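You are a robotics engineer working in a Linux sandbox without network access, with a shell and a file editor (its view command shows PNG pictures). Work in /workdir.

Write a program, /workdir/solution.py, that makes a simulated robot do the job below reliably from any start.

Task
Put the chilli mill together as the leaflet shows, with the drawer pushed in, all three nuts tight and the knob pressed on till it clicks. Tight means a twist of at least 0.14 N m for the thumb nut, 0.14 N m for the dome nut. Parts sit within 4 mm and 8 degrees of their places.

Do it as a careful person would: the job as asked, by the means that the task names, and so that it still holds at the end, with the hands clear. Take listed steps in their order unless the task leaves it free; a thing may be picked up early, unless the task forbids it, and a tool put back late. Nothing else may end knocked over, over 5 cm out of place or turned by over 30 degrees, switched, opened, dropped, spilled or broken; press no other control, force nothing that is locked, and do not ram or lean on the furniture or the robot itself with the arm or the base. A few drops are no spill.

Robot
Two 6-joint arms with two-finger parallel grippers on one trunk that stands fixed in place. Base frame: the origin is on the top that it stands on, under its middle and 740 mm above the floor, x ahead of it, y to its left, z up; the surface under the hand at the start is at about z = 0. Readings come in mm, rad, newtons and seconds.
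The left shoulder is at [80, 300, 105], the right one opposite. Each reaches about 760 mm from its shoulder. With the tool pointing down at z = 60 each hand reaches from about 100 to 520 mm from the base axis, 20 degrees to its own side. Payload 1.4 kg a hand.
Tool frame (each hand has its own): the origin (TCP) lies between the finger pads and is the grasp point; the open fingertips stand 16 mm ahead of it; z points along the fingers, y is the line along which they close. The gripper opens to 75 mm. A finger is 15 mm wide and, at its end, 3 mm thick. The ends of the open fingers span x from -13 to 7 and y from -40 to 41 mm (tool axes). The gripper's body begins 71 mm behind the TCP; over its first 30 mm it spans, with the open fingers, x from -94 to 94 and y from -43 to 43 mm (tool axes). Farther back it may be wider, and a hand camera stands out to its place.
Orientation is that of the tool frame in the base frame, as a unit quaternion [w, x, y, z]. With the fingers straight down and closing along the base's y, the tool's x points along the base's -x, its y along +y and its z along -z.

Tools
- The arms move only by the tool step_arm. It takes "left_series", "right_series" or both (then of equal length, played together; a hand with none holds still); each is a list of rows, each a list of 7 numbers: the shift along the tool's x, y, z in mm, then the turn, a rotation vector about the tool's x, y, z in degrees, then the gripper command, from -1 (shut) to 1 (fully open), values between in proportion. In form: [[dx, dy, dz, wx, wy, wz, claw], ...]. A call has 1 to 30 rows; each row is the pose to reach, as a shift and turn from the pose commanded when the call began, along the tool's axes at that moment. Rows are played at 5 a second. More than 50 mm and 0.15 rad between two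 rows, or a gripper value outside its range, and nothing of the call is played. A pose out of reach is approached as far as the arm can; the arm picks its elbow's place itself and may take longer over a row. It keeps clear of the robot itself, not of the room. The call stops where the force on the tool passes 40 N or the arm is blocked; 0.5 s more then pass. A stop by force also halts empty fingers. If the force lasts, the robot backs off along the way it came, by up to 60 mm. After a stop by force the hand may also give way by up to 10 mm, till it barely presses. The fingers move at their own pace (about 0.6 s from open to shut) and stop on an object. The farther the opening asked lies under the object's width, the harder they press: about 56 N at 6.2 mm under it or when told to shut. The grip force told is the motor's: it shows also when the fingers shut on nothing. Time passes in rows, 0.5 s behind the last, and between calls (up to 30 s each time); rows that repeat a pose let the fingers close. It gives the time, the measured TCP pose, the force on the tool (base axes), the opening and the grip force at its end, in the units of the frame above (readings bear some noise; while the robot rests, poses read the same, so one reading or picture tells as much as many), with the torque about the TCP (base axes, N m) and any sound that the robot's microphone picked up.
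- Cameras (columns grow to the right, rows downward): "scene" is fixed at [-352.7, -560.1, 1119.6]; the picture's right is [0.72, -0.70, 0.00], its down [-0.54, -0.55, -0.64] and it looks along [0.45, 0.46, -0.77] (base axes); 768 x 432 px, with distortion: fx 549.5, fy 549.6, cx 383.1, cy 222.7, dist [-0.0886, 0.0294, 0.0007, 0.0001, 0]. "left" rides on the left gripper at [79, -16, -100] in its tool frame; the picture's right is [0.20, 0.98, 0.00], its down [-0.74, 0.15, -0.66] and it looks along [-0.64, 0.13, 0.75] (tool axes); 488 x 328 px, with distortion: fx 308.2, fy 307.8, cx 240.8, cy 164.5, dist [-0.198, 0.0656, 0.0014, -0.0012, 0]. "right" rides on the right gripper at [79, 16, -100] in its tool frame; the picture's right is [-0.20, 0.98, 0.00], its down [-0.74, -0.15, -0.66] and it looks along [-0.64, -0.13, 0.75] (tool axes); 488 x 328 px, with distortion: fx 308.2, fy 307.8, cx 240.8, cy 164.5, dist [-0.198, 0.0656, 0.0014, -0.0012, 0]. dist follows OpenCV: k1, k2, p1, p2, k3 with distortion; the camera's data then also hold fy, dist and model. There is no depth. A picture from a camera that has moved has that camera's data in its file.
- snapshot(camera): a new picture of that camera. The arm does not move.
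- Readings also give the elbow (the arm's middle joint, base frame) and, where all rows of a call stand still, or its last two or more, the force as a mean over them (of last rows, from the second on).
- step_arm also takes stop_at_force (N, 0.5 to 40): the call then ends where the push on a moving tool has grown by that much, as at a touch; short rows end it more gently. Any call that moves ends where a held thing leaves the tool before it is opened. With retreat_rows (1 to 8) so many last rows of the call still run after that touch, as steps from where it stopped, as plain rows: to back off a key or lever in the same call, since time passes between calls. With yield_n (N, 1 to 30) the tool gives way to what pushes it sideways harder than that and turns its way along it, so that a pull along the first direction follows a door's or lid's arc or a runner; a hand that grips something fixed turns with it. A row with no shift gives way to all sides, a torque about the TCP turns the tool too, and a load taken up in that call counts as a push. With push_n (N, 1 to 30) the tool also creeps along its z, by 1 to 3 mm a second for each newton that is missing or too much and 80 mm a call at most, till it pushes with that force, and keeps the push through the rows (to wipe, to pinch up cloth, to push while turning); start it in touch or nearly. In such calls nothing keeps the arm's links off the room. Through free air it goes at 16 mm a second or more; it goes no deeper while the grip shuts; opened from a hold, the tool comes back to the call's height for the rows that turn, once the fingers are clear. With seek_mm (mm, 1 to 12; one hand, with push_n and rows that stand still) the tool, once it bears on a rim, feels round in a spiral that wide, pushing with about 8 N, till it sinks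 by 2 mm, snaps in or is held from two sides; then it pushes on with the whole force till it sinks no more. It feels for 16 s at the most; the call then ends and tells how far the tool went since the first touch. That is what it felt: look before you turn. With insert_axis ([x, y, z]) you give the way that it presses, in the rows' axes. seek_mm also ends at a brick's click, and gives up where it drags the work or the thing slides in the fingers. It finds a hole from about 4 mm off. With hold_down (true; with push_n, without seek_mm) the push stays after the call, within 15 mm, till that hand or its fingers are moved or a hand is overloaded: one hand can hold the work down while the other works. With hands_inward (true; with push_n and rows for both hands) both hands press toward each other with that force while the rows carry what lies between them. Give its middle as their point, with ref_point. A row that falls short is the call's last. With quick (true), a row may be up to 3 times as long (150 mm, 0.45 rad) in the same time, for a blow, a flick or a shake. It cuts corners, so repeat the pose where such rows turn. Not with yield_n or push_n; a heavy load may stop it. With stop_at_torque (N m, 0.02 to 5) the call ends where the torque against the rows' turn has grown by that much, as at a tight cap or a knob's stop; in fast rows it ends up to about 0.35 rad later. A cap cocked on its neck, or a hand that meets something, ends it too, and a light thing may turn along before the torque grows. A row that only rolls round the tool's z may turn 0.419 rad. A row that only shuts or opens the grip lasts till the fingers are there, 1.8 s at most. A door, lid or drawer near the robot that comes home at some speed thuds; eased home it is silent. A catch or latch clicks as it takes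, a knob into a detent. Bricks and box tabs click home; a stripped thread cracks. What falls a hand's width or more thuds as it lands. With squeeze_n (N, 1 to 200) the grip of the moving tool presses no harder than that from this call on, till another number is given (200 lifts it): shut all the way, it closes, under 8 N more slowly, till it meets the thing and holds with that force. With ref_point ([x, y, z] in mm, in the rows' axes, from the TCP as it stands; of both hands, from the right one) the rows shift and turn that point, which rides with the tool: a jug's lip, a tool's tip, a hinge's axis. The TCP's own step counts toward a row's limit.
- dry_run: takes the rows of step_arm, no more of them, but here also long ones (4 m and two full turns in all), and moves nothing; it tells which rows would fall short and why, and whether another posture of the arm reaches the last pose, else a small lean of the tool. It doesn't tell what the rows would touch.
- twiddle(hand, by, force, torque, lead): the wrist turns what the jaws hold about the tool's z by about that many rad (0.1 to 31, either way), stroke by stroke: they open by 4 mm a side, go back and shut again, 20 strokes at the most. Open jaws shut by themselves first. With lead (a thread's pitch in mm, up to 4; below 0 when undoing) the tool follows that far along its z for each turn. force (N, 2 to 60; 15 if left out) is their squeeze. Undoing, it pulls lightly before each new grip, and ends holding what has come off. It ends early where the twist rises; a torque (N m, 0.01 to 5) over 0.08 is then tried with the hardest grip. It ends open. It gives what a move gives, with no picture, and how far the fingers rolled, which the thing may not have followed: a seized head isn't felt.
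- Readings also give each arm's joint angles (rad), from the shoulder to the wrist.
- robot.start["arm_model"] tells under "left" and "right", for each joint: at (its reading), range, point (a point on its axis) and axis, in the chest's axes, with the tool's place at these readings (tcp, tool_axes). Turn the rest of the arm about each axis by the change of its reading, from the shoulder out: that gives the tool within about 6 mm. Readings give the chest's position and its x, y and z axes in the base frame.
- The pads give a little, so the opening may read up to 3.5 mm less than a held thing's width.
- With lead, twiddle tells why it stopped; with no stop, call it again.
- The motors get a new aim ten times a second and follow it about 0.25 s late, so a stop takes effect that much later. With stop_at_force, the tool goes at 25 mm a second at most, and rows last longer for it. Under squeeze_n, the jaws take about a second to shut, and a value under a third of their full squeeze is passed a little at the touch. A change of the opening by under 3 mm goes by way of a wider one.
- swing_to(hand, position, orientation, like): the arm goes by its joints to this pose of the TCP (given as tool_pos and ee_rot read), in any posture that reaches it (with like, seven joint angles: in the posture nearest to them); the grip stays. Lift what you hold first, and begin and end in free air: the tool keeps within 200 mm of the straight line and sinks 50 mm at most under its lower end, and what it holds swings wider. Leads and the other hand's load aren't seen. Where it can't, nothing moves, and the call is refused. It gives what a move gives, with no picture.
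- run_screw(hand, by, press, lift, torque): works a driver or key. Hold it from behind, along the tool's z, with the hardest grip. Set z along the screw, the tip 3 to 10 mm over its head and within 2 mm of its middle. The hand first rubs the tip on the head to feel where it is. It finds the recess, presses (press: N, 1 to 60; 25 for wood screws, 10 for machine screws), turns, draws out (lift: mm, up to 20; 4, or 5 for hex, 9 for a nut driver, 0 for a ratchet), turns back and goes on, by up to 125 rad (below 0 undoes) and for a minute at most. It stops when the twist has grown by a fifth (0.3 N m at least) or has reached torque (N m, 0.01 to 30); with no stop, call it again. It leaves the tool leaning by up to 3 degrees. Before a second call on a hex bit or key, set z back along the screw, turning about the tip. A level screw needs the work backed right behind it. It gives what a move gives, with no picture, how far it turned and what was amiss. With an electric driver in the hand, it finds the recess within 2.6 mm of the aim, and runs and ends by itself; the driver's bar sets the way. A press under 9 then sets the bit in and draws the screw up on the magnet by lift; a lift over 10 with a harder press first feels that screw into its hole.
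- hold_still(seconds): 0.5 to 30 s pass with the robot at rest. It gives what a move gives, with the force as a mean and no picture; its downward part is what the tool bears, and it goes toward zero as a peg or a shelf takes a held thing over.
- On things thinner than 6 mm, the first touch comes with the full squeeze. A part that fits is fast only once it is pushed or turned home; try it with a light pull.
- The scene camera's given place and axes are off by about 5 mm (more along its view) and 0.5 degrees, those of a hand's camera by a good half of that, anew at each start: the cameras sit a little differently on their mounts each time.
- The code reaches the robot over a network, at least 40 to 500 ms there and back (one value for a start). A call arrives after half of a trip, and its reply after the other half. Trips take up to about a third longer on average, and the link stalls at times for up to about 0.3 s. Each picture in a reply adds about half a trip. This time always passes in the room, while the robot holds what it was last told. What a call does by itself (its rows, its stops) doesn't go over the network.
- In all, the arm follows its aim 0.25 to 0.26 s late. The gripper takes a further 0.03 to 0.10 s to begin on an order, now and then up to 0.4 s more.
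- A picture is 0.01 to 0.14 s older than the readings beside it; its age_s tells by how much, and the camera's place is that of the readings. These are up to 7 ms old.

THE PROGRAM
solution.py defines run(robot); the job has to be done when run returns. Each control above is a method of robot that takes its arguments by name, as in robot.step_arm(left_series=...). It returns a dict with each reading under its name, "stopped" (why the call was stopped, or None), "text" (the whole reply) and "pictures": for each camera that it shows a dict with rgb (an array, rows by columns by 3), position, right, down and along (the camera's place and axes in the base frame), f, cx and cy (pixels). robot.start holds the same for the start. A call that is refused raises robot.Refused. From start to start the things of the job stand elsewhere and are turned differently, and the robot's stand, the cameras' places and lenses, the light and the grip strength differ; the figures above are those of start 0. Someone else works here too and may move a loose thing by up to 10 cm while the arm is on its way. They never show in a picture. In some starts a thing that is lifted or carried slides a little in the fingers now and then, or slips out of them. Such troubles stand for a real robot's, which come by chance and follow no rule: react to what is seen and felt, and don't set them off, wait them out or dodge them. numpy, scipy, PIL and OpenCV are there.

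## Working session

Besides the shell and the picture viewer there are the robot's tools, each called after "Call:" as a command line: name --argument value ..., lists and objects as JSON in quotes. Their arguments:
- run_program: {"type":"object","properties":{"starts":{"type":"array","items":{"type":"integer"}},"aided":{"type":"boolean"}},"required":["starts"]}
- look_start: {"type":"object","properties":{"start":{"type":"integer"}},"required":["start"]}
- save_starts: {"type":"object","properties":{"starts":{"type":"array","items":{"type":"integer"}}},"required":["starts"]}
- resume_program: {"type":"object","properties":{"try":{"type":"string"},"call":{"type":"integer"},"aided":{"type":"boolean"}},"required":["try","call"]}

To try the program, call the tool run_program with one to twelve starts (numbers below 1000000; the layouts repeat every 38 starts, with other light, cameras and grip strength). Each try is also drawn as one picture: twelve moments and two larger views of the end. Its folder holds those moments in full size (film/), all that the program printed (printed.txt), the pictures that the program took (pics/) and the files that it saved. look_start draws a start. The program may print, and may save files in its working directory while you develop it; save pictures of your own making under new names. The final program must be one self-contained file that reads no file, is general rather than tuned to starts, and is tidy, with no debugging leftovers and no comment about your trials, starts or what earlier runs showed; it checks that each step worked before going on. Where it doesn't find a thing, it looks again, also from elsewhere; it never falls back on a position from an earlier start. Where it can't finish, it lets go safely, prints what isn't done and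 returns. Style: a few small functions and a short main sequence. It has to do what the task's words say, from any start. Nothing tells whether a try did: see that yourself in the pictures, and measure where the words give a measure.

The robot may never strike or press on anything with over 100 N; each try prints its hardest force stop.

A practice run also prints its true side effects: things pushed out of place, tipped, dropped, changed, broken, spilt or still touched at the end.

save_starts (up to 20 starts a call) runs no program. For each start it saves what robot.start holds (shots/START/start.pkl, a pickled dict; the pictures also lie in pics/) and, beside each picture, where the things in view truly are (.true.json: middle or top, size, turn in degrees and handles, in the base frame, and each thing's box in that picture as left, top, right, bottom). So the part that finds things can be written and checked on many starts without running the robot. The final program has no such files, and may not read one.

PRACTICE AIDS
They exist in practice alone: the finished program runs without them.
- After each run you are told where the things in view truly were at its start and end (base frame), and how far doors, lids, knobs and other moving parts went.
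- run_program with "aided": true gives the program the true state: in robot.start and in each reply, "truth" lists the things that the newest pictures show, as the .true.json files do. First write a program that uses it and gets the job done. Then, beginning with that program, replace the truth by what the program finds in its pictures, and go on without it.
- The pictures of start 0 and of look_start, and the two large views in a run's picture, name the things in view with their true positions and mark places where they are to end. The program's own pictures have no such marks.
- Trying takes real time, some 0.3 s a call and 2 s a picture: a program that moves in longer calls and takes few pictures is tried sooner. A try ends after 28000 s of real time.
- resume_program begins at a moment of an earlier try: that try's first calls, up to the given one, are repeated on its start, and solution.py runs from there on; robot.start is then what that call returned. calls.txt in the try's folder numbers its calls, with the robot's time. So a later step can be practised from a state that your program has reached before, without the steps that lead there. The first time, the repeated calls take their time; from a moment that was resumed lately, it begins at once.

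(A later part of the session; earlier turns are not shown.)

```bash
cd /workdir/dev; cat src/50_plan.py src/60_find.py
```

```text
# ---------------------------------------------------------------- planning

BLOCKED = 1000              # the cost of a pose that collides or is out of reach
TOO_DEAR = 100
AZIMUTHS = np.arange(0, 360, 10)
TILTS = np.arange(-172.5, 181, 7.5)
SKEWS = [move(z=PAD - abs(angle) / 7, roll=angle) @ move(z=-PAD) for angle in (0, 12, -12, 24, -24, 36, -36)]


@cache
def grips(kind):
    """Tool poses in a part's frame by (azimuth, tilt, height), and what each costs by itself."""
    azimuth, tilt, height = np.meshgrid(AZIMUTHS, TILTS, kind.heights, indexing='ij')
    tools = move(z=height, yaw=azimuth) @ move(pitch=180 - tilt) @ move(z=-PAD)
    hand = hand_balls('left', kind.width + 6.5)
    gap = kind.shape.distance(apply(tools, hand[:, :3])) - hand[:, 3]
    clear = (gap > np.where(hand[:, 2] > -70, 2.5, 8)).all(-1) & (azimuth % kind.grip_step == 0)
    return tools, np.where(clear, ((tilt - 8) / 45) ** 2 + 0.05 * abs(height - kind.heights[0]), BLOCKED)


def without(things, *unwanted):
    return [thing for thing in things if thing not in unwanted]


def lifted(pose, rise=30):
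    """The way straight up from a pose."""
    return move(z=np.linspace(0, rise, 3)) @ pose


def shortfall(share, bulk=0):
    """The cost of having only this share of the room wanted; what is bulky minds the last bit the most."""
    lack = np.maximum(1 - share, 0)
    return (lack ** 2 + bulk * lack ** 6).sum(-1) + BLOCKED * (share < 0).any(-1)


class Bench:
    """What is known of the things around the robot."""

    def __init__(self, robot):
        self.robot = robot
        self.arms = [Arm(robot, side) for side in ('left', 'right')]
        self.arms[0].twin, self.arms[1].twin = self.arms[::-1]
        self.case = self.board = self.dish = None
        self.loose, self.fitted, self.clutter, self.lost, self.mistakes = [], [], [], [], []
        self.vain_searches = 0
        self.unsteady = CRANK, KNOB     # fitted parts with too much play to place a camera by

    def near_arms(self):
        return [arm for arm in self.arms if abs(arm.base[1] - self.case.pose[1, 3]) < 760]

    def things(self):
        return [self.case, *self.fitted, *self.loose]

    def missing(self):
        kinds = [part.kind for part in self.loose + self.fitted]
        return [kind for kind in dict.fromkeys(PARTS) if kinds.count(kind) < PARTS.count(kind)]

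    def off_board(self, points):
        """How far points lie outside the board's outline; below zero inside it."""
        x, y, _ = np.moveaxis(abs((points - self.board.pose[:3, 3]) @ self.board.pose[:3, :3]), -1, 0)
        return corner_distance(x - 160, y - 380)

    def level(self, points):
        """The height of the table, the board, the case or its empty pocket under points."""
        on_case = self.case.distance(points * (1, 1, 0) + (0, 0, 60)) < 0
        pocket = (abs(points - self.case.pose[:3, 3])[..., :2].max(-1) < 18) & (len(self.fitted) < 2)
        return BOARD_TOP * (self.off_board(points) < 0) + CASE_TOP * on_case - 7.5 * pocket

    def way_out(self, part):
        """Poses straight up from a part till it is free; over the case that is above all of the mill."""
        foot = part.pose[:3, 3]
        rise = self.case.pose[2, 3] + (200 if self.fitted[1:] else 110) - foot[2] if self.level(foot) > CASE_TOP else 0
        return lifted(part.pose, max(rise, 30))

    def resting(self, shape, pose):
        """A pose moved up or down till the shape stands on what lies under it."""
        points = apply(pose, shape.points[::3])
        return move(z=(self.level(points) - points[:, 2]).max()) @ pose

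    def forget(self, part):
        """A part is not where it was thought to be."""
        self.loose.remove(part)
        self.lost.append(part)
        self.mistakes.append(part)

    def fixtures(self):
        trunk = move(*np.mean([arm.error[9:11] for arm in self.arms], 0))
        return [Thing(MAST_FOOT, trunk), Thing(MAST, trunk @ move(z=80, pitch=-20)),
                *(Thing(ARM_FOOT, trunk @ move(*arm.base)) for arm in self.arms)]

    def obstacles(self):
        around = [self.dish, Thing(DISH_FOOD, self.dish.pose), Thing(LEAFLET_ROOM, self.board.pose @ LEAFLET_BY_BOARD)]
        return [*self.things(), *self.clutter, *self.fixtures(), *around]

    def crowding(self, points, radii, room, obstacles):
        """The cost of balls coming near the table, the board and the obstacles."""
        share = (np.minimum(points[..., 2], self.board.distance(points)) - radii) / np.maximum(room - 2.5, 1.5)
        radii, room = np.broadcast_to(radii, share.shape), np.broadcast_to(room, share.shape)
        for thing in obstacles:
            near = ((points - thing.middle) ** 2).sum(-1) < (thing.shape.radius + radii + room) ** 2
            if near.any():
                share[near] = np.minimum(share[near], (thing.distance(points[near]) - radii[near]) / room[near])
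        return shortfall(share.clip(-0.1), radii)

    def posture_cost(self, arm, joints, opening, obstacles):
        """What postures cost for being near joint limits, a straight elbow, the robot itself or obstacles."""
        cost = 4 * shortfall((arm.slack(joints) - 0.03) / 0.15) + 25 * np.maximum(0.9 - joints[:, 2], 0) ** 2
        cost += arm.refusal_cost(joints)
        free = cost < BLOCKED
        if free.any():
            gaps = arm.self_gap(joints[free], arm.twin.read if arm.twin.load else arm.twin.parked)
            cost[free] += 9 * shortfall((gaps[:, None] + 4) / 26) + self.crowding(*arm.balls(joints[free], opening), obstacles) / 2
        return cost

    def stance_costs(self, kind, way, obstacles, so_far=0, skew=move(), dip=0.2):
        """By (arm, azimuth, tilt, height), so_far plus the cost of gripping a part at way[0] and holding it along the way."""
        tools, own = grips(kind)
        tools = tools @ skew
        costs = np.where((own < BLOCKED) & (tools[..., :3, 2] @ way[0][2, :3] < -dip), np.zeros((2, 1, 1, 1)) + so_far, BLOCKED)
        wide = min(kind.width + 12, OPEN)
        stances = [(way[0], 0, wide), (move(z=12) @ way[0], 38, wide)] + [(pose, 0, kind.width) for pose in way[1:]]
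        for arm, cost in zip(self.arms, costs):
            for pose, back, opening in stances:
                free = cost < TOO_DEAR
                if free.any():
                    joints = arm.joints_for(pose @ tools[free] @ move(z=-back))
                    cost[free] += self.posture_cost(arm, joints, opening, obstacles + (arm.twin.body() if arm.twin.load else [])) / 2
            free = cost < TOO_DEAR
            middle, eyes = apply(way[0], kind.shape.middle), (way[0] @ tools[free] @ arm.mount)[:, None, :3, 3]
            sight = middle + np.linspace(0.2, 0.8, 7)[:, None] * (eyes - middle)
            cost[free] += np.minimum(self.crowding(sight, 4, 10, obstacles), 4)
        return np.where(costs < TOO_DEAR, costs, BLOCKED)

    def path_cost(self, arm, path):
        """What joint rows cost for coming near anything with the arm or its load."""
        points, radii, room = arm.balls(path, arm.opening)
        if arm.load:
            carried = arm.load.shape.points[::len(arm.load.shape.points) // 60]
            points = np.concatenate([points, apply(arm.tool_at(path) @ arm.grip, carried)], 1)
            radii, room = np.r_[radii, [0] * len(carried)], np.r_[room, [4] * len(carried)]
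        costs = self.crowding(points, radii, room + 16, without(self.obstacles() + arm.twin.body(), arm.load))
        costs[:min(np.argmin(costs >= BLOCKED), 4)] /= 20      # the way out of a tight place
        return 3 * costs.sum() + (np.clip(18 - arm.self_gap(path, arm.twin.read), 0, 50) ** 2).sum() / 15

    def route(self, arm, goal):
        """Joint rows from here to the goal, raised and swung in or out as far as what lies between asks."""
        ends = arm.tool_at(np.array([arm.read, goal]))
        x, y, _ = unit((arm.base - ends[:, :3, 3]) * (1, 1, 0)).T[:, None] * np.array([[0], [70], [-60], [-120]])
        heights = np.array([70, 120, 170, 220, 270, 330, 400])[:, None, None]
        options = [[arm.read, goal]]
        for (rise, fall), *swung in arm.nearest(move(x, y, np.maximum(heights - ends[:, 2, 3], 0)) @ ends):
            options += [[arm.read, rise, *vias, fall, goal] for vias in ([], *swung[:2])]
            options += [[arm.read, *vias, goal] for vias in swung[1:]]
        best, least = None, np.inf
        for path in sorted((arm.through(np.array(vias)) for vias in options), key=len):
            if 0.3 * len(path) < least and (cost := 0.3 * len(path) + self.path_cost(arm, path)) < least:
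                best, least = path, cost
        if least >= 3 * BLOCKED:
            raise Trouble('there is no free way for the %s arm' % arm.side)
        return best[(len(best) - 1) % 2::2]


@dataclass
class Carry:
    """One way to take a part from where it lies to a goal."""
    cost: float
    arm: Arm
    tool: np.ndarray        # the grip, in the part's frame
    goal: np.ndarray
    final: bool = True      # or the goal is a stopover
    skew: np.ndarray = field(default_factory=move)      # the hand closes leaning sideways, and that tips the part

    def pick(self, part):
        return part.pose @ self.tool @ self.skew


def cheapest(costs):
    return np.unravel_index(costs.argmin(), costs.shape)


def free_places(bench, part, obstacles, count=6):
    """Places on the board with room for a part, near it and the mill but apart from each other."""
    x, y = np.meshgrid(np.arange(-110, 111, 20), np.arange(-340, 341, 20))
    places = apply(bench.board.pose, np.c_[x.ravel(), y.ravel(), np.full(x.size, 25)])
    room = np.min([15 - bench.off_board(places), *(thing.distance(places) for thing in obstacles)], 0) - part.kind.width / 2
    worth = np.minimum(room, 65) - 0.08 * sum(norm(places - thing.middle, axis=1) for thing in (part, bench.case))
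    found = []
    while len(found) < count and (room > 20).any():
        found.append(places[np.argmax(np.where(room > 20, worth, -np.inf))])
        room[norm(places - found[-1], axis=1) < 100] = 0
    return found


def stopovers(bench, part, leans, tools):
    """Poses in which a part may be let go on the board, each with the pose that it then rests in.

    The part leans about the line along which one of the tools closes.
    """
    obstacles = [Thing(DRAWER_LANE, bench.case.pose), *without(bench.obstacles(), part)]
    tilts = {tuple(np.round(sign * angle * unit(tool[:3, 1] * (1, 1, 0)))) for tool in tools for angle in leans for sign in (1, -1)}
    for place, tilt, yaw in product(free_places(bench, part, obstacles), sorted(tilts), range(0, 360, 30)):
        angle = norm(tilt)
        final = 0 if angle <= part.kind.tipping else 90 if abs(angle - 90) < 16 else angle
        held, rest = (bench.resting(part.shape, move(*place, yaw=yaw) @ move(0, 0, 0, *a * unit(np.array(tilt))) @ move(*-part.shape.middle))
                      for a in (angle, final))
        points = apply(held, part.shape.points[::8])
        if bench.off_board(points).max() < -4 and all(thing.distance(points).min() > 16 for thing in obstacles):
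            yield held, rest


def pick_costs(bench, part, obstacles):
    """What each grip costs where a part lies, and the index of the skew that it needs."""
    (tools, own), costs = grips(part.kind), []
    for index, skew in enumerate(SKEWS):
        costs.append(bench.stance_costs(part.kind, bench.way_out(part), obstacles, own + 4 * ((index + 1) // 2), skew))
        for carry, penalty, angle in part.failed:
            near = norm(untwist(inv(tools @ skew) @ carry.tool @ carry.skew)[..., 3:], axis=-1) < angle
            costs[-1][bench.arms.index(carry.arm)] += penalty * near
        if costs[0].min() < 6:
            break
    return np.min(costs, 0), np.argmin(costs, 0)


def plan(bench, part, way, aside=False):
    """The cheapest carry that brings a part to way[0] or, failing that, to where it can be gripped better."""
    kind, obstacles = part.kind, without(bench.obstacles(), part)
    tools, own = grips(kind)
    turns = np.arange(0, len(AZIMUTHS), len(AZIMUTHS) // kind.symmetry)
    there = bench.stance_costs(kind, way, obstacles)
    there = np.array([np.roll(there, -turn, 1) for turn in turns])
    here, skews = pick_costs(bench, part, obstacles)
    direct = here + there + BLOCKED * (aside | (skews > 0))
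    turn, side, *grip = cheapest(direct)
    best = Carry(direct.min(), bench.arms[side], tools[tuple(grip)], way[0] @ move(yaw=AZIMUTHS[turns[turn]]))
    for leans, fee in (([0], 5), ([0.8 * kind.tipping, 90], 12), ([104], 20), ([135, 180], 60)):
        if best.cost < fee + 1 or here.min() >= BLOCKED or leans[0] and lean(part.pose) < 40 and best.cost < BLOCKED:
            break
        for held, rest in stopovers(bench, part, leans, [tools[cheapest(costs)] for costs in here if costs.min() < BLOCKED]):
            first = bench.stance_costs(kind, lifted(held), obstacles, np.where(here + fee < best.cost, here, BLOCKED))
            if first.min() + fee < min(best.cost, TOO_DEAR):
                second = bench.stance_costs(kind, lifted(rest), obstacles, own + there.min(0)).min()
                cost = fee + first.min() + min(second, 60 + lean(rest) / 5)
                if cost < best.cost:
                    side, *grip = cheapest(first)
                    best = Carry(cost, bench.arms[side], tools[tuple(grip)], held, False, SKEWS[skews[(side, *grip)]])
    return best


# ---------------------------------------------------------------- finding

def balance(bench, arm, view):
    """Take the view's white from the board, or else from the camera's last picture of it."""
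    x, y = np.meshgrid(np.arange(-150, 151, 20), np.arange(-370, 371, 20))
    points = apply(bench.board.pose, np.c_[x.ravel(), y.ravel(), np.full(x.size, BOARD_TOP)])
    points = points[view.unhidden(points, [bench.case, *view.cover, *view.near])]
    if len(points) > 30:
        arm.white = np.median(view.sample(view.smooth, view.pixels(points)[None])[0], 0)
    view.white = arm.white


def look(bench, arm):
    """A picture from the hand, its camera placed by the mill and, away from that, by the board."""
    view = arm.snapshot()
    if not arm.load and arm.opening > 25:
        arm.sight_fingers(view)
    view.near = bench.fixtures() + arm.twin.body() + arm.body()[:1]
    fixed = [bench.case, *(part for part in bench.fitted if part.kind not in bench.unsteady)]
    if norm((arm.tool - bench.case.pose)[:2, 3]) > 130:
        fixed.append(bench.board)
    arm.sight(view, fixed, without(bench.things(), *fixed))
    balance(bench, arm, view)
    return view


def go(bench, arm, joints):
    make_room(bench, arm)
    if arm.follow(bench.route(arm, joints))['stopped'] or norm((arm.tool - arm.tool_at(joints))[:3, 3]) > 35:
        raise Trouble('the %s arm was stopped on its way' % arm.side)


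def travel(bench, arm, tool):
    go(bench, arm, arm.nearest(tool))


def guesses_for(bench, part):
    """Poses that a resting part may have, with the play of their tilt: as believed, or leaning on the board's edge."""
    pose, foot = part.pose, part.pose[:3, 3]
    level = min((0, BOARD_TOP), key=lambda z: abs(z - foot[2]))
    upright = move(*foot[:2], (level + foot[2]) / 2, yaw=heading(pose))
    guesses = [(upright, 0.7) if lean(pose) < 3 and abs(level - foot[2]) < 5 else (pose, 3)]
    if lean(pose) < 40 and foot[2] < 16 and -6 < bench.off_board(foot) < 0.6 * part.kind.width:
        hinge = np.cross((0, 0, 1), unit(bench.off_board(foot + np.eye(3)) - bench.off_board(foot)))
        for angle in (0, 17, 30):
            leaning = twist([*part.middle, *angle * hinge]) @ move(yaw=heading(pose)) @ move(*-part.shape.middle)
            guesses.append((bench.resting(part.shape, leaning), 3.5))
    return guesses


def track(bench, view, part, sigma):
    """Correct a resting part's pose from a picture; tell how well it shows, 0 if it does not."""
    guesses, others, best = guesses_for(bench, part), without(bench.things(), part), 0.3
    for play, handicap in ((sigma, 0), (3 * sigma, 0.08)):
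        for index, (guess, tilt) in enumerate(guesses):
            prior = spread(play, play, max(2, play / 2), tilt, tilt, min(1.5 * play, 12))
            pose, fit = fit_thing(view, Thing(part.shape, guess, part.kind), prior, others, guesses=int(2 + play / 4))
            if fit.support - handicap - 0.02 * bool(index) > best:
                best, part.pose = fit.support - handicap, pose
        if best > 0.45:
            break
    return best * (best > 0.3)


def close_look(bench, point, used=()):
    """A picture of a point from near by, if possible from another side than the views used so far."""
    azimuth, tilt = np.meshgrid(np.arange(0, 360, 20), (-15, 0, 15, 30))
    tools = move(*point, yaw=azimuth.ravel()) @ move(pitch=180 - tilt.ravel()) @ move(z=np.array([[-75], [-120]]))
    tools, obstacles, costs = tools.reshape(-1, 4, 4), bench.obstacles(), []
    for arm in bench.arms:
        joints, rays = arm.joints_for(tools), (tools @ arm.mount)[:, :3, 3] - point
        cost = bench.posture_cost(arm, joints, OPEN, obstacles) + 0.5 * abs(joints - arm.read).max(1) + norm(rays, axis=1) / 40
        solid = [thing for thing in obstacles if thing.distance(point) > 3]
        cost += np.minimum(bench.crowding(point + np.linspace(0.15, 0.8, 8)[:, None] * rays[:, None], 4, 10, solid), 10)
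        cost += sum(6 * np.maximum(unit(rays) @ unit(view.pose[:3, 3] - point) - 0.5, 0) for view in used)
        costs.append(cost + 4 * abs(unit(rays)[:, 2] - 0.7) + BLOCKED * bool(arm.load))
    side, best = cheapest(np.array(costs))
    if costs[side][best] >= BLOCKED:
        raise Trouble('a place cannot be looked at')
    arm = bench.arms[side]
    arm.set_opening(OPEN)
    travel(bench, arm, tools[best])
    return look(bench, arm)


def make_room(bench, arm):
    """Take the other arm out of this one's way."""
    other = arm.twin
    if other in bench.near_arms() and not other.load and abs(other.read - other.parked)[:4].max() > 0.2:
        other.follow(bench.route(other, other.parked), rest=0)
```

```bash
cd /workdir/dev; cat src/65_search.py src/70_handle.py
```

```text
# ---------------------------------------------------------------- searching

def find_mill(bench):
    """Place the case and its board by the scene camera, with the arms swung aside if they hide it."""
    def fit_at(pivot):
        for play in (45, 6):
            edges = view.edges([Thing(CASE, pivot), Thing(BOARD, pivot @ BOARD_UNDER_CASE)])
            fit = fit_edges(view, edges, pivot, spread(play, play, 0.1, 0.02, 0.02, 1.5), guesses=1 + play // 40)
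            pivot = pivot @ twist(fit.twist)
        return pivot, fit

    for swivel in (0, 0.7, -0.5, 1.3):
        for arm in bench.arms:
            arm.follow(arm.line(move(z=max(200 - arm.tool[2, 3], 0)) @ arm.tool, 150))
            arm.follow(np.r_[swivel * np.sign(arm.base[1]), arm.read[1:]])
        view = View(bench.robot.snapshot(camera='scene')['pictures']['scene'])
        view.near = bench.fixtures() + [thing for arm in bench.arms for thing in arm.body()]
        pose, fit = max((fit_at(move(x, y, BOARD_TOP)) for x in (240, 380) for y in range(-600, 601, 100)),
                        key=lambda option: option[1].evidence)
        if fit.support > 0.5 and fit.length > 700:
            bench.case, bench.board = Thing(CASE, pose), Thing(BOARD, pose @ BOARD_UNDER_CASE)
            bench.dish = Thing(DISH, bench.board.pose @ DISH_BY_BOARD)
            return
    raise Trouble('the mill is not found')


def outlooks(bench, arm, reaches):
    """Postures above all that may stand on the board, with the hand as steep as the wrist allows."""
    wrists = [(0, 0)] + [(s * yaw, s * roll) for s in (1, -1) for yaw in (0, -0.45) for roll in (0.7, 1.3, 1.85)]
    joints = np.array([straight + (swivel, 0, 0, 0, *wrist) for swivel in np.arange(-1.75, 1.8, 0.35) for wrist in wrists
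                       for straight in arm.nearest(move(*arm.base) @ move(np.array(reaches), 0, 180, pitch=180))])
    return joints[bench.posture_cost(arm, joints, OPEN, bench.obstacles() + [Thing(UNSEEN, bench.board.pose)]) < 5]


def clearness(bench, arm, joints, spots):
    """How well, from 0 to 1, the hand's camera shows spots from each of these postures."""
    cameras = arm.tool_at(joints) @ arm.mount
    local = apply(inv(cameras), spots)
    x, y, z = np.moveaxis(local, -1, 0)
    eyes, distance = cameras[:, None, :3, 3], norm(local, axis=-1)
    clear = (abs(x) < 0.8 * z) & (abs(y) < 0.5 * z) & (distance < 560)
    cover = np.concatenate([apply(inv(arm.mount) @ t.pose, t.shape.faces) for t in hand_cover(np.eye(4), OPEN)])
    clear[clear] = ~hidden(local[clear], cover)
    for share in (0.06, 0.12, 0.2, 0.3):
        clear[clear] = bench.case.distance((spots + share * (eyes - spots))[clear]) > 0
    steepness = (eyes - spots)[..., 2] / distance
    return clear * np.interp(distance, (380, 560), (1, 0)) * np.interp(steepness, (0.35, 0.6), (0, 1))


def sweep(bench, reaches):
    """Pictures from one outlook after another, each chosen to show the most of what is still unseen."""
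    spots = table_grid(bench, 25).reshape(-1, 3)
    on_case = spots[:, 2] > CASE_TOP
    want = 1 / (1 + np.maximum(bench.off_board(spots), 0) / 100)
    want += sum(8 * np.exp(-norm((spots - part.middle)[:, :2], axis=1) / 70) for part in bench.lost)
    want *= np.min([thing.distance(spots) for thing in bench.fixtures()], 0) > 0
    want /= want.sum()
    options = [(arm, outlooks(bench, arm, reaches)) for arm in bench.near_arms()]
    options = [(arm, *option) for arm, joints in options for option in zip(joints, clearness(bench, arm, joints, spots))]

    def gain(arm, joints, shows):
        worth = shows @ want * (1 if arm.error.any() else 0.3) + 0.5 * shows[on_case].mean() * (not arm.error.any())
        return worth / (1 + 0.25 * abs(joints - arm.read).max())

    while options:
        gains = [gain(*option) for option in options]
        if max(gains) < 0.008:
            return
        arm, joints, shows = options.pop(np.argmax(gains))
        with suppress(Trouble):
            arm.set_opening(OPEN)
            go(bench, arm, joints)
            want *= 1 - 0.9 * shows
            yield look(bench, arm)


def table_grid(bench, pitch):
    """Points just over the surfaces on which parts may lie."""
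    x, y = np.meshgrid(np.arange(-290, 182, pitch), np.arange(-480, 481, pitch))
    points = apply(bench.board.pose, np.stack([x, y, 0 * x], -1))
    points[..., 2] = bench.level(points) + 9
    return points


def explained(bench, view, things, width):
    """A mask of the lines on which the edges of the board, the dish, the hand and the given things show."""
    mask = np.zeros(view.smooth.shape[:2], np.uint8)
    for middle, extent in view.edges([bench.board, bench.dish, *view.cover, *things]):
        cv2.polylines(mask, [np.int32(view.pixels(middle + np.outer((-0.6, 0.6), extent)).round())], False, 1, width)
    return mask


def ignore_known(bench, view):
    """Keep the edges of fixed things from passing for those of a loose part."""
    view.grain = view.grain * np.float32(1 - 0.6 * explained(bench, view, [bench.case, *bench.fitted], 3))[..., None]


def oddness(bench, view, grid):
    """From 0 to 1, how full of unexplained edges a picture is at points of the grid; NaN where they are hidden."""
    contrast = np.sqrt(sum(view.gradients[:2]))
    edgy = np.clip(contrast - 0.7 - 2 * np.median(contrast), 0, 1) * (1 - explained(bench, view, bench.things(), 7))
    points = grid.reshape(-1, 3)
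    seen = view.unhidden(points, bench.obstacles() + view.cover + view.near) & (norm(points - view.pose[:3, 3], axis=1) < 620)
    seen = cv2.erode(np.float32(seen.reshape(grid.shape[:2])), np.ones((3, 3)))
    odd = view.sample(cv2.GaussianBlur(edgy, (0, 0), 1.5), view.pixels(grid))
    share = cv2.GaussianBlur(seen, (0, 0), 2.2)
    return np.where(share > 0.6, cv2.GaussianBlur(odd * seen, (0, 0), 2.2), np.nan)


@cache
def rests(kind):
    """The tilts in which a part can lie, upright first; a round or square one may also lean on something."""
    tilt, turn = np.meshgrid(np.arange(0, 181, 3), np.arange(0, 360 / kind.symmetry, 15))
    poses, points = move(pitch=tilt) @ move(yaw=turn), kind.shape.points[::3]
    height = (poses[..., 2, :3] @ (points.mean(0) - points).T).max(-1)
    stable = (height <= minimum_filter(height, (5, 9), mode=('wrap', 'nearest'))) & (tilt > 0) & ((tilt < 180) | (turn == 0))
    tilts = [move(), *poses[stable], *(move(pitch=angle) for angle in (27, 52, 72, 125) if kind.symmetry > 2)]
    return [tilt for tilt in tilts if lean(tilt) < 95 or not kind.reversible]


def likeness(view, kind, points):
    """From 0 to 1, how well the pixels that show each of the points match a kind's colour."""
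    play = (0.12, 0.18, 0.6) + abs(np.array(kind.tint)) * (0.3, 0.25, 0.1)
    return np.exp(-np.square((view.tints(points) - kind.tint) / play).sum(1))


def rough_fits(bench, view, spot, kind, tipped):
    """A quick fit near a spot for each way in which a part may lie."""
    shape, ray, play = kind.shape, view.pose[:3, 3] - spot, 0.45 * kind.shape.radius
    for tilt in rests(kind)[:None if tipped else 1]:
        for yaw in np.arange(0, 360 / (kind.symmetry if abs(tilt[2, 2]) > 0.999 else 1), 18 if shape.radius > 40 else 30):
            part = Thing(shape, bench.resting(shape, move(*spot, yaw=yaw) @ tilt @ move(*-shape.middle)), kind)
            part.pose = move(*ray[:2] * (part.middle - spot)[2] / ray[2]) @ part.pose
            pivot, edges = move(*part.middle), view.edges([part])
            stride = len(edges) // 70 + 1
            fit = fit_edges(view, edges[::stride] * [[1], [stride]], pivot, spread(play, play, 2, 4, 4, 7), guesses=1)
            part.pose = bench.resting(shape, pivot @ twist(fit.twist) @ inv(pivot) @ part.pose)
            yield part, fit


def temper(bench, view, part, fit):
    """Lower a fit's support if edges of one direction are missing, the colour is wrong or the part would have tipped."""
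    points = apply(part.pose, part.shape.points[::3])
    seen = view.unhidden(points, bench.things() + view.cover + view.near)
    fit.support = min(fit.support, fit.weakest + 0.2)
    fit.support *= min(1, 0.5 + 1.7 * likeness(view, part.kind, points[seen]).mean()) if seen.any() else 0
    fit.support -= 0.03 * (lean(part.pose) > 20)
    fit.share = seen.mean()
    return fit


def matches(bench, view, spot, kind, tipped):
    """Parts of a kind that may explain a spot by their edges and their colour, each with its fit."""
    options = sorted(rough_fits(bench, view, spot, kind, tipped), key=lambda option: -option[1].evidence)
    upright, others = ([option for option in options if (lean(option[0].pose) < 20) == wanted] for wanted in (True, False))
    for part, fit in upright[:3] + others[:4]:
        if fit.support > 0.24:
            part.pose, fit = max((fit_thing(view, Thing(kind.shape, guess, kind), spread(4, 4, 3, 5, 5, 5), bench.things(), guesses=1)
                                  for guess, _ in guesses_for(bench, part)), key=lambda option: option[1].support)
        yield part, temper(bench, view, part, fit)


def identify(bench, view, spot, tipped):
    """The missing part that best explains a spot, and how sure that is."""
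    x, y = np.meshgrid(*[np.arange(-18, 19, 3)] * 2)
    patch = spot + np.c_[x.ravel(), y.ravel(), 0 * x.ravel()]
    kinds = [kind for kind in bench.missing() if (likeness(view, kind, patch) > 0.4).mean() > 0.06]
    options = [option for kind in kinds for option in matches(bench, view, spot, kind, tipped)]
    part, fit = max(options, key=lambda option: option[1].evidence, default=(None, None))
    if not part or any(other.distance(part.middle) < 4 and other.shape.radius >= part.shape.radius for other in bench.loose):
        return None, 0
    mistakes = sum(other.kind is part.kind and norm((other.middle - part.middle)[:2]) < 12 for other in bench.mistakes)
    return part, fit.support * min(1, 0.15 + 1.2 * fit.share) - 0.04 * mistakes


def recognise(bench, view, bare, close_to=None):
    """Add the missing parts that a picture shows, and mark in bare where it shows none. Give the odd spots that are left."""
    grid, tried = table_grid(bench, 4), []
    for part in bench.loose:
        if view.unhidden(apply(part.pose, part.shape.points[::5]), view.cover + [bench.case]).mean() > 0.7:
            track(bench, view, part, 4)
    ignore_known(bench, view)
    while True:
        odd = oddness(bench, view, grid)
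        bare |= odd < 0.02
        odd = np.nan_to_num(odd) * ~bare
        peaks = (odd > 0.1) & (odd >= maximum_filter(odd, 13))
        for spot in [*grid[peaks][np.argsort(-odd[peaks])], *[close_to] * (close_to is not None)]:
            if all(norm(spot - other) > 20 for other in tried):
                tried.append(spot)
                close = close_to is not None and norm(spot - close_to) < 60
                part, sureness = identify(bench, view, spot, close)
                if sureness > (max(0.46 - 0.03 * bench.vain_searches, 0.38) if close else 0.55):
                    bench.loose = [other for other in bench.loose if part.distance(other.middle) > 2] + [part]
                    break
        else:
            return list(grid[peaks])


def search(bench, done):
    """Look for the missing parts till done: where they were lost, all over the table, then closely at what is doubtful."""
    def examine(point, looks):
        used = []
        with suppress(Trouble):
            while len(used) < looks and not done():
                used.append(close_look(bench, point, used))
                recognise(bench, used[-1], bare, point)

    for reaches in ((210, 290, 380), (250, 330, 420)):
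        bare, doubts = np.zeros(table_grid(bench, 4).shape[:2], bool), []
        for part in bench.lost:
            examine(part.middle * (1, 1, 0) + (0, 0, bench.level(part.middle) + 9), 1)
        for view in sweep(bench, reaches) if not done() else ():
            doubts += [(view, spot) for spot in recognise(bench, view, bare)]
            if done():
                break
        doubts = [(view, spot) for view, spot in doubts if not bare.ravel()[norm(table_grid(bench, 4) - spot, axis=2).argmin()]
                  and all(part.distance(spot) > 12 for part in bench.things())]
        seen = []
        for _, spot in sorted(doubts, key=lambda doubt: -identify(bench, *doubt, True)[1]) if not done() else ():
            if len(seen) < 8 and all(norm(spot - other) > 45 for other in seen) and all(part.distance(spot) > 12 for part in bench.loose):
                seen.append(spot)
                examine(spot, 2 if len(seen) < 4 else 1)
        bench.lost = [part for part in bench.lost if part.kind in bench.missing()]
        bench.vain_searches = 0 if done() else bench.vain_searches + 1
        if done():
            return [spot for _, spot in doubts]
    return []


def survey(bench):
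    """Find the mill, its parts, and what else stands beside the board."""
    find_mill(bench)
    for spot in search(bench, lambda: not bench.missing()):
        if bench.off_board(spot) > 25 and all(part.distance(spot) > 50 for part in bench.loose):
            bench.clutter.append(Thing(CLUTTER, move(*spot[:2])))


def likeliest(bench, views, part):
    """The way to lie, near a part's pose, that two pictures agree on best; and its support in them."""
    def fits(option):
        found = []
        for view, play in zip([*views, *views], (3, 3, 1.5, 1.5)):
            option.pose, fit = fit_thing(view, option, spread(*[play] * 6), bench.things(), guesses=1)
            found.append(temper(bench, view, option, fit))
        return option, found[2:]

    options = [option for view in views for option, fit in matches(bench, view, part.middle, part.kind, True) if fit.support > 0.25]
    option, found = max(map(fits, [Thing(part.shape, part.pose, part.kind), *options]),
                        key=lambda both: sum(fit.evidence for fit in both[1]))
    return option.pose, sum(fit.support * fit.length for fit in found) / (sum(fit.length for fit in found) + 20)


def scrutinise(bench, part):
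    """Settle from two sides how a part lies, or forget it if it is not there."""
    views = [close_look(bench, part.middle)]
    views.append(close_look(bench, part.middle, views))
    for view in views:
        ignore_known(bench, view)
    bench.loose.remove(part)
    pose, support = likeliest(bench, views, part)
    bench.loose.append(part)
    if support > max(0.4 - 0.02 * bench.vain_searches, 0.32):
        part.pose, part.vetted = pose, True
    else:
        bench.forget(part)


def locate(bench, kind):
    """The loose parts of a kind, looked for anew if none is known. Those that have tipped or were lost are checked."""
    def known():
        return [part for part in bench.loose if part.kind is kind]

    for _ in range(4):
        if not known():
            search(bench, known)
        if not known():
            break
        for part in known():
            if not part.vetted and (lean(part.pose) > 20 or any(lost.kind is kind for lost in bench.mistakes)):
                scrutinise(bench, part)
        if known():
            return known()
    raise Trouble('the %s is not found' % kind.name)
# ---------------------------------------------------------------- handling

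def regard_load(bench, arm):
    """Check that the load is still held, and correct the grip from a new picture."""
    load = arm.load
    if not arm.holds(load.kind):
        raise Trouble('the %s is not in the fingers' % load.kind.name)
    view, others = look(bench, arm), without(bench.things(), load)
    pad = arm.tool @ move(z=PAD)
    down = unit(-pad[2, :3] * (1, 0, 1))
    slips = [(1.5, 0, move())] + [(5, 0.1 + slide / 600 + abs(swing) / 900, move(*slide * down, pitch=swing))
                                  for swing in (0, 20, -20, 45, -45) for slide in (0, 10, 20, 30)]
    best = 0.25
    for play, handicap, slip in slips:
        prior = spread(play, 0.4, play, 0.5, 1.5 * play, 0.5)
        prior[3:, 3:] += 9 * np.outer(load.pose[2, :3] @ pad[:3, :3], load.pose[2, :3] @ pad[:3, :3])
        pose, fit = fit_thing(view, Thing(load.shape, pad @ slip @ inv(pad) @ load.pose, load.kind), prior, others, pad)
        if fit.support - handicap > best and fit.length > 60:
            best, arm.grip = fit.support - handicap, inv(arm.tool) @ pose
        if best > 0.42:
            break
    load.pose = arm.tool @ arm.grip


def check_grip(bench, carry):
    """Make sure that the load sits in the fingers about as planned."""
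    arm = carry.arm
    regard_load(bench, arm)
    slip = untwist(move(z=-PAD) @ arm.grip @ carry.tool @ move(z=PAD))
    if norm(slip[:3]) > 7 or norm(slip[3:]) > 16:
        raise Trouble('the %s has slid in the fingers' % arm.load.kind.name)


def best_opening(bench, part, carry):
    """What the pick of a carry costs with the opening that suits it best, and that opening."""
    joints, obstacles = carry.arm.joints_for(carry.pick(part))[None], without(bench.obstacles(), part)
    return min((bench.posture_cost(carry.arm, joints, opening, obstacles)[0] - opening / 20, opening)
               for opening in np.minimum(part.kind.width + np.array([26, 20, 16, 12]), OPEN))


def approach(bench, part, carry):
    """Bring the open hand before a part; tell whether that lies as it was planned for."""
    arm, expected = carry.arm, part.pose
    planned, opening = best_opening(bench, part, carry)
    arm.set_opening(opening)
    part.failed.append((carry, 6, 25))
    travel(bench, arm, move(z=12) @ carry.pick(part) @ move(z=-38))
    support = track(bench, look(bench, arm), part, 5)
    if not support:
        bench.forget(part)
        return False
    if support < 0.52 and not part.vetted:
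        part.failed.pop()
        scrutinise(bench, part)
        return False
    change, (cost, opening) = untwist(inv(expected) @ part.pose), best_opening(bench, part, carry)
    if norm(change[:3]) > 12 or norm(change[3:]) > 15:
        part.failed, part.vetted = [], False
    elif cost > planned + 5:
        part.failed.pop()
    else:
        arm.set_opening(opening)
        return True
    return False


def lift(bench, arm):
    arm.follow(arm.line(bench.way_out(arm.load)[-1] @ inv(arm.load.pose) @ arm.tool, 70))


def grasp(bench, part, carry):
    """Close the hand on a part. If the fingertips stick on what it stands on, lift them and aim higher."""
    arm, rise, sticking = carry.arm, 0, False
    for _ in range(4):
        if sticking:
            rise += 1.5
            arm.follow(arm.line(move(z=8) @ arm.tool))
        sticking = arm.settle(arm.line(move(z=rise) @ carry.pick(part), 70), 1.5, limit=10)
        track(bench, look(bench, arm), part, 2)
        miss = norm((move(z=rise) @ carry.pick(part) - arm.tool)[:3, 3])
        if miss < 2.2 + rise / 3:
            break
    if miss > 6:
        raise Trouble('the hand does not get to the %s' % part.kind.name)
    off = untwist(inv(carry.pick(part)) @ arm.tool)
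    arm.set_opening(0, squeeze_n=200)
    if not arm.holds(part.kind):
        let_go(bench, arm)
        part.vetted = False
        raise Trouble('the fingers do not close on the %s' % part.kind.name)
    arm.load, arm.grip = part, inv(carry.tool @ twist(off * (1, 0, 1, 0, 1, 0)))


def take(bench, part, carry):
    grasp(bench, part, carry)
    lift(bench, carry.arm)
    check_grip(bench, carry)


def align(bench, arm, pose, within):
    """Bring the load to a pose in the air, by sight."""
    for _ in range(4):
        arm.settle(arm.line(pose @ inv(arm.grip), 60), 0.8 * within)
        regard_load(bench, arm)
        miss = norm((arm.load.pose - pose)[:3, 3] * (1, 1, 0.4))
        if miss < within + 0.4:
            return
    if miss > within + 2.5:
        raise Trouble('the %s cannot be lined up' % arm.load.kind.name)


def steer(arm, poses, **options):
    """Take the load through poses, whatever it touches."""
    return arm.follow(arm.nearest(poses @ inv(arm.grip), arm.grip[:3, 3]), **options)


def let_go(bench, arm):
    """Open the hand and draw it back along the line that leaves the most room."""
    arm.load = None
    arm.set_opening(arm.opening + 15)
    tool, obstacles = arm.tool, bench.obstacles() + arm.twin.body()
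    back, up = -tool[:3, 2], np.array([0, 0, 1])
    level = unit((back - 0.3 * tool[:3, 0]) * (1, 1, 0))

    def cost(path):
        points, radii, room = arm.balls(path, arm.opening)
        on_the_way = np.minimum(bench.crowding(points, radii, room, obstacles), 30).mean()
        return on_the_way + 0.1 * min(bench.crowding(points[-1], radii, room + 16, obstacles), 300) + len(path) / 10

    paths = [arm.line(move(*length * unit(way)) @ tool, 70) for length in (40, 70)
             for way in (back + 0.15 * up, back + up, up, back + level, level + 0.3 * up)]
    arm.follow(min(paths, key=cost), rest=1)


def set_down(bench, arm, pose):
    """Put the load on the board, and see how it comes to rest."""
    part = arm.load
    travel(bench, arm, move(z=25) @ pose @ inv(arm.grip))
    regard_load(bench, arm)
    arm.settle(arm.line(move(z=6) @ pose @ inv(arm.grip), 60), 1.5, limit=10)
    regard_load(bench, arm)
    steer(arm, move(z=np.array([4, 2, 0, -1, -1.5])) @ pose)
    let_go(bench, arm)
    part.failed, part.vetted = [], False
    if not track(bench, look(bench, arm), part, 4):
        bench.forget(part)


def put_by(bench, arm, choice):
    """Set the load down where the grip that the hand has allows; each further choice is a worse place."""
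    part = arm.load
    held = np.reshape([held for held, _ in stopovers(bench, part, (0, 0.8 * part.kind.tipping, 90, 104, 135, 180), [inv(arm.grip)])], (-1, 4, 4))
    drops = np.repeat((0, 7, 15), len(held))
    poses = move(z=drops) @ np.tile(held, (3, 1, 1))
    costs = bench.posture_cost(arm, arm.joints_for(poses @ inv(arm.grip)), arm.opening + 15, without(bench.obstacles(), part))
    costs += drops + lean(poses) / 3 + norm((poses - part.pose)[:, :3, 3], axis=1) / 100
    for _ in range(choice):
        costs[norm((poses - poses[np.argmin(costs)])[:, :3, 3], axis=1) < 50] += BLOCKED
    set_down(bench, arm, poses[np.argmin(costs)])


def choose(bench, parts, way, aside=False):
    """The part and the carry that cost the least, among those that the robot allows."""
    for _ in range(30):
        part, carry = min(((part, plan(bench, part, way, aside)) for part in parts), key=lambda option: option[1].cost)
        if carry.cost >= BLOCKED:
            break
        make_room(bench, carry.arm)
        ends = way @ inv(way[0]) @ carry.goal if carry.final else carry.goal[None]
        if all(map(carry.arm.allows, (carry.pick(part), *ends @ carry.tool))):
            return part, carry
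    bench.forget(part)
    raise Trouble('no grip on the %s leads to its place' % part.kind.name)


def fetch(bench, kind, way):
    """Pick up a part with a grip that suits its goal, gripping it anew on the way if need be."""
    for _ in range(7):
        part, carry = choose(bench, locate(bench, kind), way)
        if approach(bench, part, carry):
            take(bench, part, carry)
            if carry.final:
                return carry
            set_down(bench, carry.arm, carry.goal)
    raise Trouble('the %s cannot be picked up' % kind.name)


def recover(bench):
    """After a mishap, get both hands empty and clear."""
    for arm in bench.arms:
        for choice in range(3):
            if arm.load in bench.loose and arm.holds(arm.load.kind):
                with suppress(Trouble):
                    lift(bench, arm)
                    put_by(bench, arm, choice)
        if arm.load in bench.loose:
            bench.forget(arm.load)
        if arm.load or bench.crowding(*arm.balls(arm.read, arm.opening), bench.things()) >= BLOCKED:
            let_go(bench, arm)
```

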